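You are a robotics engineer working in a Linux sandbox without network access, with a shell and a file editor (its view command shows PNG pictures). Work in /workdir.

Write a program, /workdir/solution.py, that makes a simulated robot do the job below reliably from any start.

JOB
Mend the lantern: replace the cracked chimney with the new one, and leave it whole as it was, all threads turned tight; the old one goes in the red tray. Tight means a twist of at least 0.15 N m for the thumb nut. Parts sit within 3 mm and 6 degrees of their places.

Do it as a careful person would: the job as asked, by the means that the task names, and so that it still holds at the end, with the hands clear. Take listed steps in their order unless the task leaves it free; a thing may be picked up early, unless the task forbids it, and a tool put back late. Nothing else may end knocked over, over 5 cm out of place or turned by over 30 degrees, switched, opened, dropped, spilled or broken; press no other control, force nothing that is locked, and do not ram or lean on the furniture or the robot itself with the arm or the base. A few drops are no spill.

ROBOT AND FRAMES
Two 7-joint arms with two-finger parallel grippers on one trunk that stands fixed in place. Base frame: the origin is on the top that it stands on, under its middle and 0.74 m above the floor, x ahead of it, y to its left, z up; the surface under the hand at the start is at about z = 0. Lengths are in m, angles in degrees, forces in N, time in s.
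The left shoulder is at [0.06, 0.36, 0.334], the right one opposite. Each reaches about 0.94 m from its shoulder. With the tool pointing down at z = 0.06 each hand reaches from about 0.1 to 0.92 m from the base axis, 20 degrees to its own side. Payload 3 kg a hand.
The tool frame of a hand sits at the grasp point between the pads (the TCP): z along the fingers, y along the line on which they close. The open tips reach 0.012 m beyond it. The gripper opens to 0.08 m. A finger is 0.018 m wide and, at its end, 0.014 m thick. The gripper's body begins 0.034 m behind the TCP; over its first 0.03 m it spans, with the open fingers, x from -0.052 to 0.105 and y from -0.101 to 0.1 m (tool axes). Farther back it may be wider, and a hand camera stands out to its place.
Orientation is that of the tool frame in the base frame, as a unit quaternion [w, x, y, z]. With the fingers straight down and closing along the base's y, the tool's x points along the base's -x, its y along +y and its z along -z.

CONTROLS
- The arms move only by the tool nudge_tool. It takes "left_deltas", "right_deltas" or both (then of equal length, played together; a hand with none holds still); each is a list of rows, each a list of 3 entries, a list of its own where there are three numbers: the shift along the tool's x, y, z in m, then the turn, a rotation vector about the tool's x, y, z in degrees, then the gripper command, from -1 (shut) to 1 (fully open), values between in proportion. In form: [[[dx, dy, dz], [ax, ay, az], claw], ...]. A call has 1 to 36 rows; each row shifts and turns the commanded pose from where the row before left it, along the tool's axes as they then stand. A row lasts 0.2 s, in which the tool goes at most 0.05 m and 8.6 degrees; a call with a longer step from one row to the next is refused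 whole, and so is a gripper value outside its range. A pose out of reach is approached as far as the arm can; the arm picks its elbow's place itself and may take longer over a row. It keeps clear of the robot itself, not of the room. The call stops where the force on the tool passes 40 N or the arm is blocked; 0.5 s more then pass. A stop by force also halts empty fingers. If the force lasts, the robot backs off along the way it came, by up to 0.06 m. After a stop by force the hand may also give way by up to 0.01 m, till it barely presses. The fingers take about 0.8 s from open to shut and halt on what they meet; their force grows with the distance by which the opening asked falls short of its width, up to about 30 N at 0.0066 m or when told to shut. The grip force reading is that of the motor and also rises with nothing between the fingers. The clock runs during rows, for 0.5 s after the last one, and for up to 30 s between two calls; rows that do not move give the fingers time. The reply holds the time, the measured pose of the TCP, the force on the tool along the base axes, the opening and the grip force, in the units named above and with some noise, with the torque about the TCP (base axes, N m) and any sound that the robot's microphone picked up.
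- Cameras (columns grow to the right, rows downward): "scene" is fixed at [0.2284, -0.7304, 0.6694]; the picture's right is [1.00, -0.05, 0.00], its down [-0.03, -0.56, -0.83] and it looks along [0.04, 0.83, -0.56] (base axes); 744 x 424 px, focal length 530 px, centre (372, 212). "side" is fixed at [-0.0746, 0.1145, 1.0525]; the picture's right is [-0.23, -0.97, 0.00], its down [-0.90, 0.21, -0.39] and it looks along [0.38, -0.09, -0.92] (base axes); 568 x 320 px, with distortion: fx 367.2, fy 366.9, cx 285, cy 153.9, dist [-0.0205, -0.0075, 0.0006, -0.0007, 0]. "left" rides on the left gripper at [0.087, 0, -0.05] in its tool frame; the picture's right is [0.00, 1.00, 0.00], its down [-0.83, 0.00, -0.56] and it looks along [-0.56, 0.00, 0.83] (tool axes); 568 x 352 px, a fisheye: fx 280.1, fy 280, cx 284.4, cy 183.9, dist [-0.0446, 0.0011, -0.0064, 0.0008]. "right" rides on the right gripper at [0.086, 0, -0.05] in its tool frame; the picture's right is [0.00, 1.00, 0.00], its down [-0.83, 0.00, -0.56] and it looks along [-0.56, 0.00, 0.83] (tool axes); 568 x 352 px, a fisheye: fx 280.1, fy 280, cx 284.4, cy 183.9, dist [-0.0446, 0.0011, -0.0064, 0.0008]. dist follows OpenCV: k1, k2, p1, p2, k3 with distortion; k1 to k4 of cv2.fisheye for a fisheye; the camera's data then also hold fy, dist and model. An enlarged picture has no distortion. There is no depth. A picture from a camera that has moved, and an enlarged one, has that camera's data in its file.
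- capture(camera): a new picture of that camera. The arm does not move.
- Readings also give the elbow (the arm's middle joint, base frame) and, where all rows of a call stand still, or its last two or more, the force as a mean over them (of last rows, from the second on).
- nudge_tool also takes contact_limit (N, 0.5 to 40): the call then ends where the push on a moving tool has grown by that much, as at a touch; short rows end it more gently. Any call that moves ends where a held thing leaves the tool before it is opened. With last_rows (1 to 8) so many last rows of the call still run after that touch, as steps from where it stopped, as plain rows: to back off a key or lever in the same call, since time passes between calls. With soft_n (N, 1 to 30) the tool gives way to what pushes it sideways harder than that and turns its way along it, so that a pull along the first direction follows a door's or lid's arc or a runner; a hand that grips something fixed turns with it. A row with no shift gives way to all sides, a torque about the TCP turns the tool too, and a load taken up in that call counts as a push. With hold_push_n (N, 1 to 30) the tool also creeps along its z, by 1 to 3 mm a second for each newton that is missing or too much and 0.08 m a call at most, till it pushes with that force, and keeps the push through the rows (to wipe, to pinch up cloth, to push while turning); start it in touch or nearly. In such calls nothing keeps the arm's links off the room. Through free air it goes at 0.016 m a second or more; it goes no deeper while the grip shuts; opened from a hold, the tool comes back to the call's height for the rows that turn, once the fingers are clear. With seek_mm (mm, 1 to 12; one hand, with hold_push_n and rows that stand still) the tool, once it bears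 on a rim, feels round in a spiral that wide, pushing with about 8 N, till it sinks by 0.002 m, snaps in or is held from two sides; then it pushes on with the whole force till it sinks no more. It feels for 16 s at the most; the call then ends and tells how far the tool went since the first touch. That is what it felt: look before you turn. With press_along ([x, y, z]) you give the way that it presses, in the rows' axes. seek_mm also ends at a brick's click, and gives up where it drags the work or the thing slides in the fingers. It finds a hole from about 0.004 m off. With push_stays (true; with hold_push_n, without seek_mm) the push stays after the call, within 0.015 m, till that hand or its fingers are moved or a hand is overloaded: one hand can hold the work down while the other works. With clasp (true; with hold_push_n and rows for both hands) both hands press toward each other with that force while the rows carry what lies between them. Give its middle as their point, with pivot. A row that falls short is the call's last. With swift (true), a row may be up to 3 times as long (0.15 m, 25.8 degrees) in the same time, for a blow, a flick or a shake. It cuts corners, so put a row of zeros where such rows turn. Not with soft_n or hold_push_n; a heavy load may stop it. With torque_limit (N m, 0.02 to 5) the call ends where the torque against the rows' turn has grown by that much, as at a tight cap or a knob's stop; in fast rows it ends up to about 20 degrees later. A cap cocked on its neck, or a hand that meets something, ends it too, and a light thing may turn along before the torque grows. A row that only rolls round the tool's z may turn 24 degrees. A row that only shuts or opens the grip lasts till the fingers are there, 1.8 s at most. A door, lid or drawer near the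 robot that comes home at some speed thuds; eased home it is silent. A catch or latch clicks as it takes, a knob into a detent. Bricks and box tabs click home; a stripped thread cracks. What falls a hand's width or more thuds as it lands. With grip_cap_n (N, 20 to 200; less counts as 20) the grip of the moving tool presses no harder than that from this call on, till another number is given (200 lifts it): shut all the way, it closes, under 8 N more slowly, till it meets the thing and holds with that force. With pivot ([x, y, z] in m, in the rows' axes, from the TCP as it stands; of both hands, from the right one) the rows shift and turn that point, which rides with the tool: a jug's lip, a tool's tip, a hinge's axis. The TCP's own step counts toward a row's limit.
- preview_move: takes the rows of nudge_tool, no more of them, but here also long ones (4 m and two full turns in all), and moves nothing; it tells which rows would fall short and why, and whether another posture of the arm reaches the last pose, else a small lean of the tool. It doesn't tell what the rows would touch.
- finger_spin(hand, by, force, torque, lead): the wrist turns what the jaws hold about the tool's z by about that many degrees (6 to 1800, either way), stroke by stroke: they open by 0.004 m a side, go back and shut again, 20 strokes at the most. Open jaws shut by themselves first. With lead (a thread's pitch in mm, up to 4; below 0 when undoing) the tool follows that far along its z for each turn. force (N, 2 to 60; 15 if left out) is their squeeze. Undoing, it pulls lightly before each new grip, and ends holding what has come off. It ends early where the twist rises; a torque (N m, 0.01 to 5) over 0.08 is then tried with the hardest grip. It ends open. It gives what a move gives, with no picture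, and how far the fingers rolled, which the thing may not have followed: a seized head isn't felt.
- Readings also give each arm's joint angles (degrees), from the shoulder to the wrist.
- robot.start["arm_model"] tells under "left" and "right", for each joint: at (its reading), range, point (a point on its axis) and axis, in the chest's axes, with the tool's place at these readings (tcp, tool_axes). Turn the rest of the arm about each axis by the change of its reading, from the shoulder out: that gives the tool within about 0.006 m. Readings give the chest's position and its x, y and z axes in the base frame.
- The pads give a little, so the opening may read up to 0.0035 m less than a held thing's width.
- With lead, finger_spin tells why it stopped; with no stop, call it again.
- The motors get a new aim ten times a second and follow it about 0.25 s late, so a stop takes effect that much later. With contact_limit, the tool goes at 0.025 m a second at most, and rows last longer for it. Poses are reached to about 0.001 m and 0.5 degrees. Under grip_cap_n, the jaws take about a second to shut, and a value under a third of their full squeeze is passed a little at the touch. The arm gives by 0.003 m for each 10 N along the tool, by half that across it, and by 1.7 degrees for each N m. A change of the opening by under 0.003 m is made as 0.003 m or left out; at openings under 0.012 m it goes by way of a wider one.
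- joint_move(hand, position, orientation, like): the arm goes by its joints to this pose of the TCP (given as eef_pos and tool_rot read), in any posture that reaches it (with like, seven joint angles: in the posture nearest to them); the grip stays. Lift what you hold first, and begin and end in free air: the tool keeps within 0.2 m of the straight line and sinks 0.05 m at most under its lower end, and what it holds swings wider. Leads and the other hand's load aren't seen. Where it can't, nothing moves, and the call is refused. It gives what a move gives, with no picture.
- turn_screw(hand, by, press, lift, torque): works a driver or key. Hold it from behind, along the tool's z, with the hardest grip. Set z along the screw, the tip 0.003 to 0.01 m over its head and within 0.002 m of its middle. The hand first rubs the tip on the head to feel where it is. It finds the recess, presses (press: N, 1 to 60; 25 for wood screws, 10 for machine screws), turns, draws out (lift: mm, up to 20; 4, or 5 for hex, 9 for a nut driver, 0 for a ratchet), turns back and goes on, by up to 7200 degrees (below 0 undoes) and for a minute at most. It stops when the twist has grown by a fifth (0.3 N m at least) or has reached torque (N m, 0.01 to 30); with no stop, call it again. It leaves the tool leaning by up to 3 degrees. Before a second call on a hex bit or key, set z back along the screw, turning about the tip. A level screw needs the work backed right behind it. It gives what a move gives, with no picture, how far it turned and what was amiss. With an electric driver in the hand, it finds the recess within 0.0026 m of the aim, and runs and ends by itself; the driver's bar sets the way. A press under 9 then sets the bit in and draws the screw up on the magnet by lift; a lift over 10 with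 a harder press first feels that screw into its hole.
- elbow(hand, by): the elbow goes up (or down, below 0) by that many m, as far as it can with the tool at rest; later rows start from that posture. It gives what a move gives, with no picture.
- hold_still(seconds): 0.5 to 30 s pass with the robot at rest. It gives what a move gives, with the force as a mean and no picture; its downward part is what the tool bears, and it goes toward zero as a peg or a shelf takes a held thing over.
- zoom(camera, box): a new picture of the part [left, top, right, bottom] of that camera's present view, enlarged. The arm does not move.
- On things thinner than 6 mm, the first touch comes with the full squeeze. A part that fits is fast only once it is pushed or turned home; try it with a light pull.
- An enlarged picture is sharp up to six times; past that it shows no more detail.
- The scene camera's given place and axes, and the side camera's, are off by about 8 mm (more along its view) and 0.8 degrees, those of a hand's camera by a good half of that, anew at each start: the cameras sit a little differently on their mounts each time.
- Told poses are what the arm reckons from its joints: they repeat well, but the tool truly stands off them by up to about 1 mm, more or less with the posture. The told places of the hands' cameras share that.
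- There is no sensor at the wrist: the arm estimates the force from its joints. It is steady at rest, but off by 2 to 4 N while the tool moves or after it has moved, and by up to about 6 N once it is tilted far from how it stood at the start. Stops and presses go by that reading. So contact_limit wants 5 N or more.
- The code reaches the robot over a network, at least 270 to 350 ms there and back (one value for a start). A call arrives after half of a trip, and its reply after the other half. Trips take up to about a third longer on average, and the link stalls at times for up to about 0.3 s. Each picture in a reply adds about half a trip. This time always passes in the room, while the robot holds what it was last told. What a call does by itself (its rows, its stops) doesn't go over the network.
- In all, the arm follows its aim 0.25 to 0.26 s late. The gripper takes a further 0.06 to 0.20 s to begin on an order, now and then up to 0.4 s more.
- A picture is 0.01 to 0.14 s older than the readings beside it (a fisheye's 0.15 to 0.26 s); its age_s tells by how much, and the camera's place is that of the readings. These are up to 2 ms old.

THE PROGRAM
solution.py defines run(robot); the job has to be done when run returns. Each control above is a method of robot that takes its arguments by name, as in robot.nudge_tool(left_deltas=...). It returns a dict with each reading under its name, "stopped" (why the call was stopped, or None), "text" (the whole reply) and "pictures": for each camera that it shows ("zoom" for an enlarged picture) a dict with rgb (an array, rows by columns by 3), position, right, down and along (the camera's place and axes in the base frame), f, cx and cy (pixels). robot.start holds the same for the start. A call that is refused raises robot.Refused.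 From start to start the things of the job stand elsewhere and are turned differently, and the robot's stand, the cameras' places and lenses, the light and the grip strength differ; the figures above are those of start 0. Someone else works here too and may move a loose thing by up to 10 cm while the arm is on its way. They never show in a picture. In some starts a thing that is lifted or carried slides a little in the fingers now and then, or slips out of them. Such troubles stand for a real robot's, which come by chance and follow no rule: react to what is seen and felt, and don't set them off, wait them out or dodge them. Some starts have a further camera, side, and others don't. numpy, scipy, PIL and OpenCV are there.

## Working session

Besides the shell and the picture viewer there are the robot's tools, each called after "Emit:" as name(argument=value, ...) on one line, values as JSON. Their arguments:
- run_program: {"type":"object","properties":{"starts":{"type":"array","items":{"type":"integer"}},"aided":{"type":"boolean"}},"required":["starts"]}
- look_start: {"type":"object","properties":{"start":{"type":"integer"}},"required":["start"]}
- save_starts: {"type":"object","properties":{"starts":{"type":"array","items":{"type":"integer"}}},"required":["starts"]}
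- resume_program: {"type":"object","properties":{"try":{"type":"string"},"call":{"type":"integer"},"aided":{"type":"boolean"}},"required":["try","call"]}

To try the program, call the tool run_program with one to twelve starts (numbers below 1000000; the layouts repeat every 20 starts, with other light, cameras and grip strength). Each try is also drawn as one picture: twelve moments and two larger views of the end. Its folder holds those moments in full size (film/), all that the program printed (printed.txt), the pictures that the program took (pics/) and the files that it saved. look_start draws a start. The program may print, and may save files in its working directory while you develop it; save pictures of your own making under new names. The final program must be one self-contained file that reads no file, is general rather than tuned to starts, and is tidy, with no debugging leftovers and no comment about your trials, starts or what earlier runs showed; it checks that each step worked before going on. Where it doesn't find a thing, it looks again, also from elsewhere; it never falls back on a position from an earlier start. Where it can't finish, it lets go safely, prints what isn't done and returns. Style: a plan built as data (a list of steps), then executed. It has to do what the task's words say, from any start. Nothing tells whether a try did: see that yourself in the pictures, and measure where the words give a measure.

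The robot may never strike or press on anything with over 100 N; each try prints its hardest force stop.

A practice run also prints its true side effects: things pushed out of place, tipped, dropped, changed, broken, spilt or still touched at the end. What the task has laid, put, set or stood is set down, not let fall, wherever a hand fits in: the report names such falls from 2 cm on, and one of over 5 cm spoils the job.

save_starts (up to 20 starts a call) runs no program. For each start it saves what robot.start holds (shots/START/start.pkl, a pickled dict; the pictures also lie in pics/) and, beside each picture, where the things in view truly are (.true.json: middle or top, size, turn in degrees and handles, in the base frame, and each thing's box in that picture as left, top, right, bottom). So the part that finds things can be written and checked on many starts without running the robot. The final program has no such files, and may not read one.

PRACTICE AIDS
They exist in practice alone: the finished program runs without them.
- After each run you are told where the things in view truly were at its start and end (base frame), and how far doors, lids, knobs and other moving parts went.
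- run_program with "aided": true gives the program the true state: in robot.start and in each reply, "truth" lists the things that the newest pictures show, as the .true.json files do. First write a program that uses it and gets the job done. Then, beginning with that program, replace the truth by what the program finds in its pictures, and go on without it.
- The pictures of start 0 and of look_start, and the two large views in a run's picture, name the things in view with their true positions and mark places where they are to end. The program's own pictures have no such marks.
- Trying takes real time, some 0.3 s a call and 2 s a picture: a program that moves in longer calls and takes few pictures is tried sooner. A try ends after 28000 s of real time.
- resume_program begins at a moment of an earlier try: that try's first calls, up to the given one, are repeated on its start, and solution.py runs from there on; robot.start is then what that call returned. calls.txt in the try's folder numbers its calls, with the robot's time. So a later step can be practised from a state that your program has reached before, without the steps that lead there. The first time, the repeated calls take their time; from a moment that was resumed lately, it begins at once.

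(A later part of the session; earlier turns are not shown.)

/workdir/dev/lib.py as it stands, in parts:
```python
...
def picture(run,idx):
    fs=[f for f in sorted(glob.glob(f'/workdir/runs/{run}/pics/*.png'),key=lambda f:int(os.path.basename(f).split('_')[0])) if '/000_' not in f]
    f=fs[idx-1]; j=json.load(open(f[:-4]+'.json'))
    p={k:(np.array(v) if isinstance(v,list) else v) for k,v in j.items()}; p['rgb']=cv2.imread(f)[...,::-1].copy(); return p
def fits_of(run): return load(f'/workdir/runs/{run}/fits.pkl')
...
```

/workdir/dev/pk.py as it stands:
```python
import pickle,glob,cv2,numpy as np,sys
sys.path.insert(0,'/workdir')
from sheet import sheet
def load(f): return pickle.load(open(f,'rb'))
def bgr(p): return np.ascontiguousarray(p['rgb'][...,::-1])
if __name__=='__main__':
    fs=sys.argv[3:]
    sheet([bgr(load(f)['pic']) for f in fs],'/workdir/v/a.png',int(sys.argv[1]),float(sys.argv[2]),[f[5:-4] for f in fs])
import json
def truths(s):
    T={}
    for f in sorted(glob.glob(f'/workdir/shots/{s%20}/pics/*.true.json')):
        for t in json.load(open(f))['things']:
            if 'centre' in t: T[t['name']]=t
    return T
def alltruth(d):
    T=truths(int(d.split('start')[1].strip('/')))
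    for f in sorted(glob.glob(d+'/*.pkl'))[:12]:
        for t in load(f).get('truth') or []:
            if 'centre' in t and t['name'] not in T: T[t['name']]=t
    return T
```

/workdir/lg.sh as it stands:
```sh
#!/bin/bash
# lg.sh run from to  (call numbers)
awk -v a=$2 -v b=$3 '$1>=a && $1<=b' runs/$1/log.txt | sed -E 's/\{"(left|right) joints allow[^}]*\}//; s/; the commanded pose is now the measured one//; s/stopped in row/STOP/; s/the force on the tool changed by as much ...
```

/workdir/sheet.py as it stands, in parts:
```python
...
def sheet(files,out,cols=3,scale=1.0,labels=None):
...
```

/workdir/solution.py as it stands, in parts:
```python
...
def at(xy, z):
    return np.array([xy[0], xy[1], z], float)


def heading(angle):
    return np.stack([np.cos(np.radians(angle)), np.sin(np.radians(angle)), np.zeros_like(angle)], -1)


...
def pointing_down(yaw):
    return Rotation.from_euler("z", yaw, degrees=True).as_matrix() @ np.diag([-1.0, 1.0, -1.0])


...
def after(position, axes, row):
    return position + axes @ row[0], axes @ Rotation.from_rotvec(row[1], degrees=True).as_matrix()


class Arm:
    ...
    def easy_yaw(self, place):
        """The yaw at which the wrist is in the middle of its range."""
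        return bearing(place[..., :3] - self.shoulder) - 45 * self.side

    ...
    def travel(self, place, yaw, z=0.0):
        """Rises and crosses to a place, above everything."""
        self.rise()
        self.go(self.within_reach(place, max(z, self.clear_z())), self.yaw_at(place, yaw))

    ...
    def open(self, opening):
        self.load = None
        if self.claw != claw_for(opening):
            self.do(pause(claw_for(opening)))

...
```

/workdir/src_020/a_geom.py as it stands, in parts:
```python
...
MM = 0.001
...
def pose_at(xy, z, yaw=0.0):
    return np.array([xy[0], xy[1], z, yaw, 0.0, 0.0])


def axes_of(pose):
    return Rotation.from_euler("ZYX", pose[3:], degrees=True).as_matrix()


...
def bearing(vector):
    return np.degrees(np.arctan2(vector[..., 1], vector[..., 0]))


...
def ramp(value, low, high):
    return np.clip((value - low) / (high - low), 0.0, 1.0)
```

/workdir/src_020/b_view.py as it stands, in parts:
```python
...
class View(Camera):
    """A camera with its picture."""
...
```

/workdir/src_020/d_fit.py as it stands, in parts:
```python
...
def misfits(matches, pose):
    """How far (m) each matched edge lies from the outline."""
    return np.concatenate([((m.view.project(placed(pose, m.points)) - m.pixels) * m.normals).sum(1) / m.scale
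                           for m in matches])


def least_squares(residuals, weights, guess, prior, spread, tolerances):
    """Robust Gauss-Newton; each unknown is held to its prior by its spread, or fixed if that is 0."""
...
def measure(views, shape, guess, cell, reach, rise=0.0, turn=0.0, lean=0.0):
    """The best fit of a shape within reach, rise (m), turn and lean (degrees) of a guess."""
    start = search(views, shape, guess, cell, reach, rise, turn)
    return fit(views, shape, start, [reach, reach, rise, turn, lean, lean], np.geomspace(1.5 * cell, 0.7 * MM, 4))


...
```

View /workdir/v/a.png

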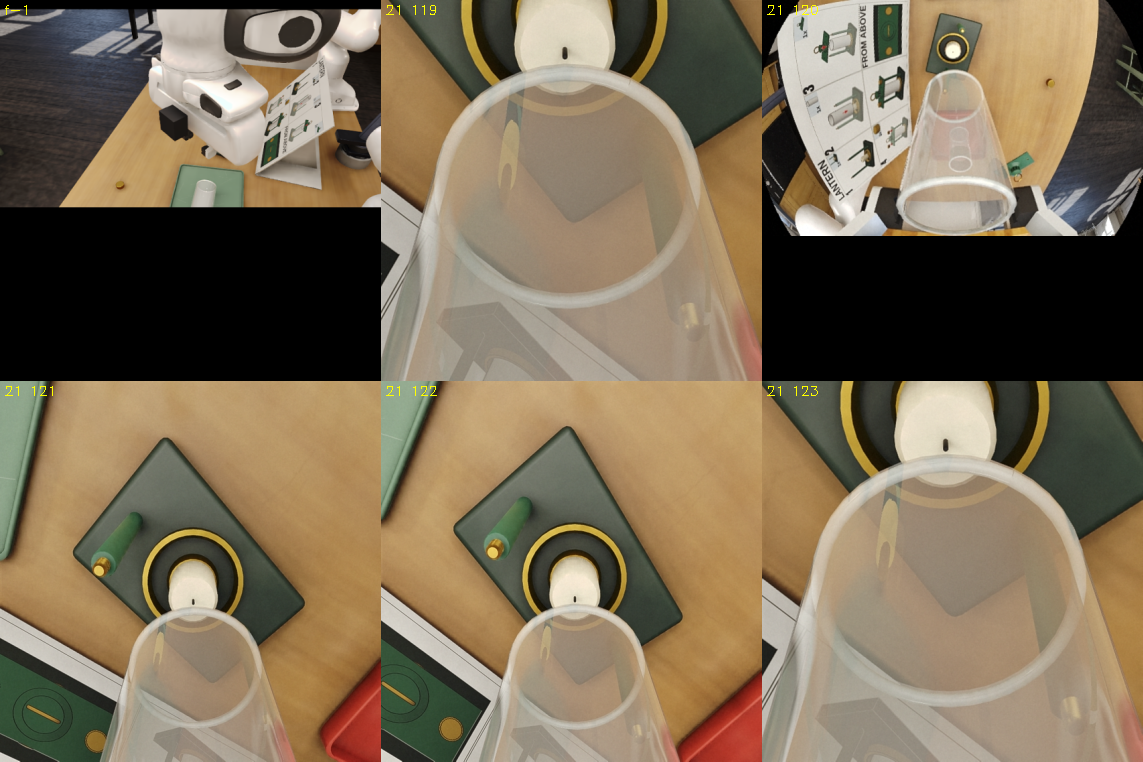

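```bash
cd /workdir; ./lg.sh 019_start21 494 600 110 | grep  "SCAN\|TROUBLE" | head -30; cat > dev/t15.py <<'E'
from lib import *
ims=[]
for run,i in [('020_start20',105),('020_start20',108),('019_start21',int(sys.argv[1])),('019_start21',int(sys.argv[2]))]:
    v=View(picture(run,i)); r,g,b=cv2.split(cv2.GaussianBlur(v.log,(0,0),.7))
    ims+= [bgr(v.picture)]+[cv2.cvtColor((255*x).astype(np.uint8),cv2.COLOR_GRAY2BGR) for x in (ramp(np.maximum(r,g)-b,.6,0),ramp(b,3.6,5.5))]
sheet(ims,'/workdir/v/a.png',3,.67,['']*12)
E
ls runs/019_start21/pics | tail -3
```

```text
 496 875.4 SCAN FOOT [124] [401.0,15.6,8.2,70.0]:0.59 [261.0,68.1,8.2,90.0]:0.50 [388.5,-36.9,8.2,80.0]:0.34
 505 896.0 TROUBLE the new chimney rests 9 mm off its height
 508 900.7 SCAN FOOT [128] [401.2,12.9,8.2,70.0]:0.62 [261.2,65.4,8.2,90.0]:0.50 [418.7,60.4,8.2,70.0]:0.36
 519 923.8 TROUBLE the new chimney rests 8 mm off its height
 530 950.3 TROUBLE the new chimney rests 11 mm off its height
 541 976.5 TROUBLE the new chimney rests 10 mm off its height
 543 983.3 TROUBLE the left arm was stopped: STOP 15 (left hand): the held thing left the tool
574_zoom.png
585_zoom.json
585_zoom.png
```

```bash
cd /workdir; ./lg.sh 019_start21 542 600 130 | cut -c1-130 | grep -v " l 1 " | head -40; ls runs/019_start21/pics/*.png | wc -l
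```

```text
 542 979.0 l 8 [601.9,202.0,409.5] y-61.8 j7=-45.4 F [-0.4,-2.1,-1.0] Tz -0.13 gap 0.0563 21.4 
 543 983.3 l 15 [430.3,416.4,408.1] y52.3 j7=40.8 F [-1.3,-2.3,-1.3] Tz -0.06 gap 0.0269 0.1 STOP 15 (left hand): the held thing l
 543 983.3 TROUBLE the left arm was stopped: STOP 15 (left hand): the held thing left the tool
137
```

```bash
cd /workdir; tail -n 25 runs/019_start21/log.txt | cut -c1-120 | grep -v nudge; ls runs/019_start21/pics/*.png | tail -8; cd dev; python3 t15.py 130 132
```

```text
 530  950.3 TROUBLE the new chimney rests 11 mm off its height
 533  955.8    FIT bottom_rim pics [133] q=0.50 [597.2, 199.8, 289.0, -1.4, 0.0, 0.0] moved [-2.8, -1.3, -0.9, 0.0] err 
 541  976.5 TROUBLE the new chimney rests 10 mm off its height
 543  983.3 TROUBLE the left arm was stopped: stopped in row 15 (left hand): the held thing left the tool; the commanded
runs/019_start21/pics/553_zoom.png
runs/019_start21/pics/554_zoom.png
runs/019_start21/pics/559_left.png
runs/019_start21/pics/563_zoom.png
runs/019_start21/pics/565_zoom.png
runs/019_start21/pics/566_zoom.png
runs/019_start21/pics/574_zoom.png
runs/019_start21/pics/585_zoom.png
```

View /workdir/v/a.png

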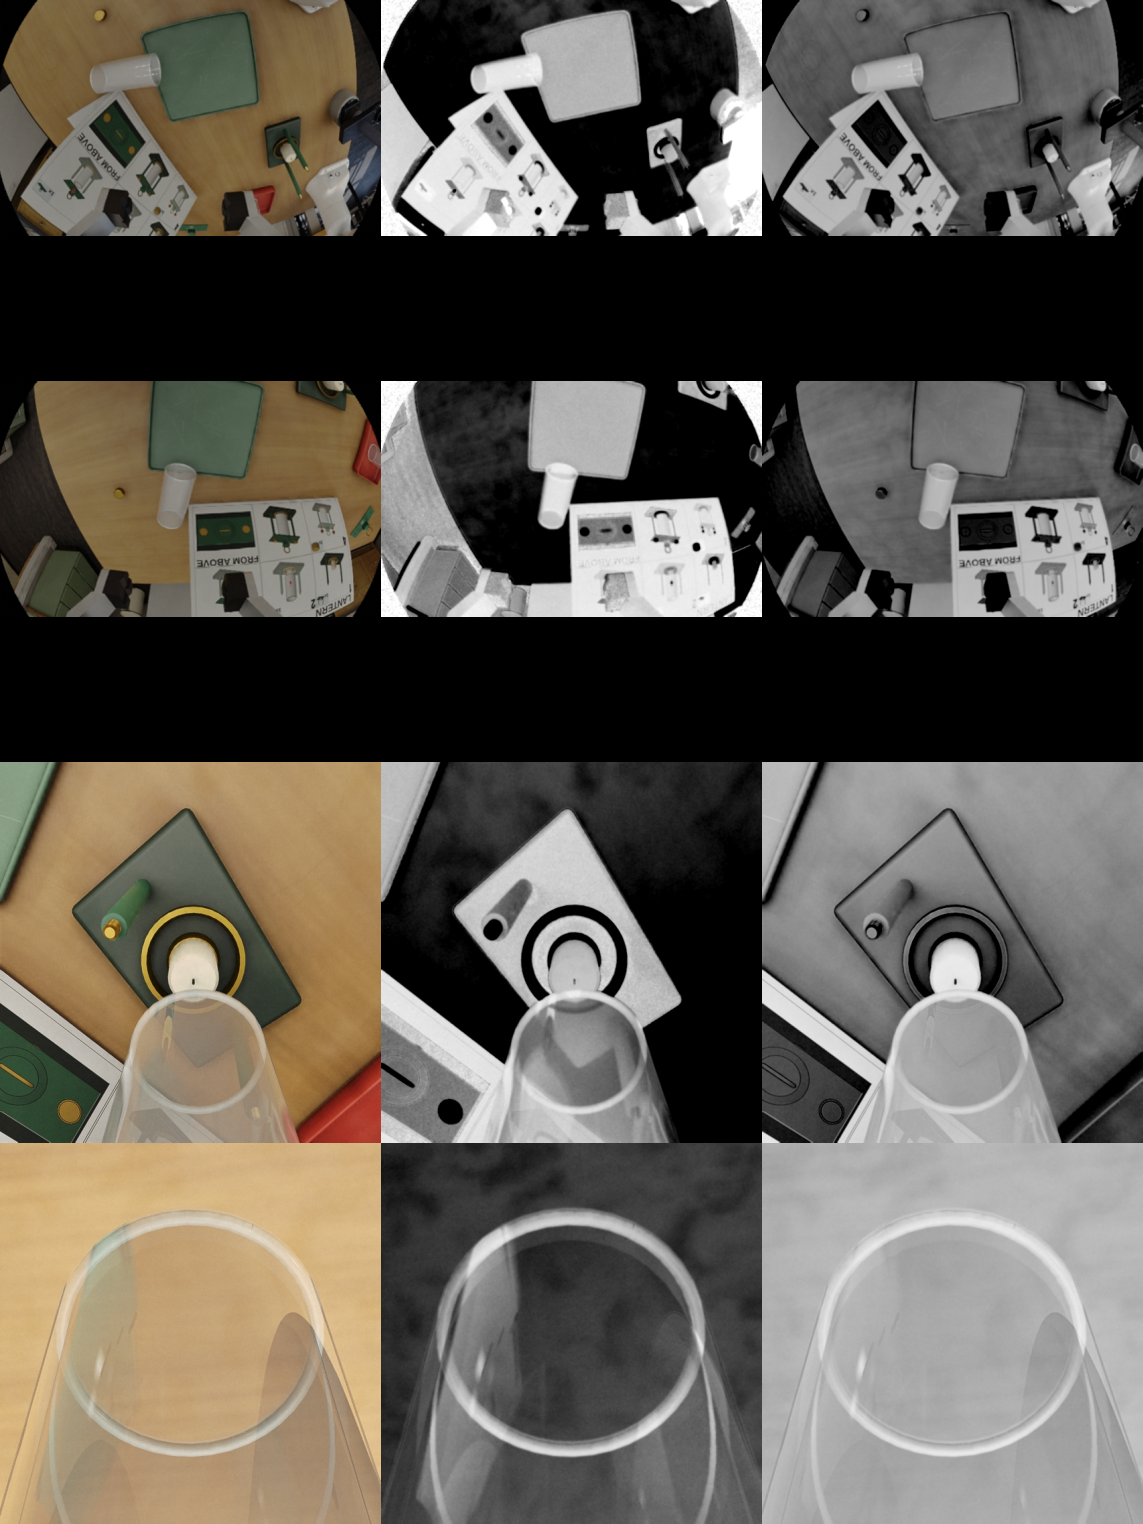

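```bash
cd /workdir && cat > dev/e6.py <<'E'


def run(robot):
    arm = Arm(robot, 'right')
    arm.travel(np.array([.45, -.3, 0]), arm.easy_yaw(np.array([.45, -.3, 0])), 0.35)
    def legs(*poses):
        rows, p, A, y0, t0 = [], arm.aim, arm.aim_axes, arm.yaw, 0
        for q, y, t in poses:
            n = int(abs(y - y0) / 90) + 1
            for s in np.arange(1, n + 1) / n:
                W = pointing_down(y0 + s * (y - y0)) @ Rotation.from_euler('y', t0 + s * (t - t0), degrees=True).as_matrix()
                rows.append([((q - p) / (n - round(s * n) + 1) @ A).round(4).tolist(), Rotation.from_matrix(A.T @ W).as_rotvec(degrees=True).round(1).tolist(), 1])
                p, A = after(p, A, rows[-1])
            y0, t0 = y, t
        return rows
    first = 0
    for tilt, z in ((35, 0.032), (-55, 0.108)):
        print('tilt', tilt, 'turn from outward:', list(range(-105, 196, 30)))
        for r in (0.25, 0.32, 0.4, 0.5, 0.6, 0.7, 0.78):
            out = []
            for turn in range(-105, 196, 30):
                P = at(arm.shoulder + r * heading(15), z); y = 15 + turn
                rep = robot.preview_move(right_deltas=legs((at(P, 0.33), y, 0), (at(P, 0.33), y, tilt), (P, y, tilt)))
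                bad = 'short' in rep['text']
                if first < 1 or (first < 3 and turn == 15): print(repr(rep['text'][:500]), [k for k in rep if k not in ('text',)][:12]); first += 1
                out.append(rep['text'])
            _all.append((tilt, r, out))
    import pickle; pickle.dump(_all, open('prev.pkl', 'wb'))
_all = []
E
cat src/[a-f]*.py dev/e6.py > solution.py
```

```text
(no output)
```

Emit:
run_program(starts=[0])

```text
start 0: the program ran to its end; ended at 55 s after 155 calls; force stops 0; side effects: none; picture: runs/021_start0/film.png
truly, at the start (base frame, m): lantern foot middle [0.21, 0.037, 0.077], turned -95.0 degrees; new chimney middle [0.341, -0.267, 0.067], turned -102.0 degrees; lantern hood middle [0.21, 0.037, 0.179], turned -95.0 degrees; thumb nut middle [0.214, 0.092, 0.153], turned -95.0 degrees; thumb nut middle [0.205, -0.019, 0.153], turned -95.0 degrees; cracked chimney middle [0.21, 0.037, 0.08], turned -95.0 degrees; red tray top [0.363, 0.279, 0.005], turned -105.0 degrees; lantern leaflet middle [0.595, -0.075, 0.133], turned -93.0 degrees; red tray middle [0.363, 0.279, 0.015], turned -105.0 degrees; spares tray middle [0.318, -0.231, 0.006], turned -102.0 degrees
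truly, at the end (base frame, m): lantern foot middle [0.21, 0.037, 0.077], turned -95.0 degrees; new chimney middle [0.341, -0.267, 0.067], turned -102.0 degrees; lantern hood middle [0.21, 0.037, 0.179], turned -95.0 degrees; thumb nut middle [0.214, 0.092, 0.153], turned -95.0 degrees; thumb nut middle [0.205, -0.019, 0.153], turned -95.0 degrees; cracked chimney middle [0.21, 0.037, 0.08], turned -95.0 degrees; red tray top [0.363, 0.279, 0.005], turned -105.0 degrees; lantern leaflet middle [0.595, -0.075, 0.133], turned -93.0 degrees; spares tray middle [0.318, -0.231, 0.006], turned -102.0 degrees; red tray middle [0.363, 0.279, 0.015], turned -105.0 degrees
tilt 35 turn from outward: [-105, -75, -45, -15, 15, 45, 75, 105, 135, 165, 195]
"right hand would fall short: row 4 (row 4: the arm would meet the robot's body; short by 0.188 m and 0.0 degrees; another posture of the arm reaches the last pose)" ['stopped', 'right hand would fall short', 'pictures']
'every row is in reach' ['stopped', 'every row is in reach', 'pictures']
'every row is in reach' ['stopped', 'every row is in reach', 'pictures']
tilt -55 turn from outward: [-105, -75, -45, -15, 15, 45, 75, 105, 135, 165, 195]
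```

```bash
cd /workdir && python3 - <<'E'
import pickle,re,collections
A=pickle.load(open('runs/021_start0/prev.pkl','rb')); C=collections.Counter()
print(' '*10,*[f'{t:6d}' for t in range(-105,196,30)])
for t,r,o in A:
    def s(x):
        if 'every row' in x: return '     .'
        m=re.findall(r'short by ([\d.]+) m and ([\d.]+)',x); w=re.findall(r'row \d+: ([^;]*);',x); C[w[-1]]+=1
        return f"{('B' if 'body' in w[-1] else 'J' if 'joint' in w[-1] else 'R')+str(int(float(m[-1][0])*1000)):>6s}"
    print(f'{t:4d} {r:5.2f}',*map(s,o))
print(C)
E
```

```text
             -105    -75    -45    -15     15     45     75    105    135    165    195
  35  0.25   B188      .      .      .      .      .      .   B195   J291     J1     J2
  35  0.32      .      .      .      .      .      .      .      .   J199   B295   B298
  35  0.40      .      .      .      .      .      .      .      .      .      .      .
  35  0.50      .      .      .      .      .      .      .      .      .      .      .
  35  0.60      .      .      .      .      .      .      .      .      .      .      .
  35  0.70      .      .     R1     R1     R1     R1      .      .      .      .      .
  35  0.78      .     R2     R2     R2     R2     R2     R3      .      .      .      .
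 -55  0.25      .   J178     J2     J1     J2     B0      .      .      .      .      .
 -55  0.32      .      .   J221     J1     J0   J221      .      .      .      .      .
 -55  0.40      .      .      .    B76      .      .      .      .      .      .      .
 -55  0.50      .      .      .      .      .      .      .      .      .      .      .
 -55  0.60      .      .      .      .      .      .      .      .      .     R1     R1
 -55  0.70      .      .      .      .      .      .      .      .     R1     R1     R1
 -55  0.78     R2      .      .      .      .      .      .     R2     R1     R2     R2
Counter({'the arm is stretched': 20, 'joint 2, 4 at its end (1 is at the shoulder)': 9, "the arm would meet the robot's body": 6, 'joint 4 at its end (1 is at the shoulder)': 3})
```

```bash
cd /workdir/dev && cat > t16.py <<'E'
from lib import *
for s in(20,21,22,23,24,25,26,27):
  run=f'020_start{s}'; F=fits_of(run); o=[]
  for h in('left','right'):
    pairs=[f for f in F if f['shape']=='nut_shape' and len(f['pics'])==2 and f['hand']==h]; E=[]
    for f in pairs[1:14:3]:
        vs=[View(picture(run,i),f['mount']) for i in f['pics']]
        ps=[measure([v],nut_shape,f['pose'],.7*MM,2.8*MM,2*MM) for v in vs]
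        ms=[p.matches[0]._replace(weights=p.matches[0].weights/(1+(misfits(p.matches,p.pose)/(.35*MM))**2)**2) for p in ps]
        pose=least_squares(lambda p:misfits(ms,p),np.concatenate([m.weights for m in ms]),f['pose'],f['pose'],np.array([5,5,5,0,0,0])*MM,[3*MM]*2)
        for v,p in zip(vs,ps):
            y=bearing(v.axes[:,0])+90; E.append((p.pose-pose)[:3]@axes_of(pose_at(pose,0,y))*1000)
    if E: o.append(f'{h[0]} {np.mean(E,0).round(2)} ± {np.std(E,0).round(2)}')
  print(s,*o)
E
python3 t16.py
```

```text
20 l [0.26 0.05 0.15] ± [0.29 0.03 0.15] r [ 0.4  -0.02  0.21] ± [0.1  0.07 0.08]
21 l [ 0.62 -0.04  0.35] ± [0.16 0.06 0.08] r [0.18 0.06 0.11] ± [0.22 0.04 0.1 ]
22 l [ 0.59 -0.08  0.34] ± [0.19 0.05 0.09] r [0.56 0.08 0.38] ± [0.21 0.09 0.23]
23 l [ 0.16 -0.13  0.11] ± [0.15 0.08 0.22] r [0.21 0.28 0.11] ± [0.46 0.03 0.36]
24 l [ 0.36 -0.14  0.27] ± [0.31 0.03 0.17] r [ 0.15 -0.14  0.08] ± [0.51 0.04 0.14]
25 l [ 0.24 -0.3   0.18] ± [0.81 0.07 0.24]
26 l [ 0.32 -0.05  0.18] ± [0.13 0.06 0.13] r [-0.16 -0.02 -0.1 ] ± [0.3  0.05 0.17]
27 l [0.77 0.11 0.42] ± [0.36 0.05 0.12] r [ 0.3  -0.06  0.19] ± [0.11 0.07 0.1 ]
```

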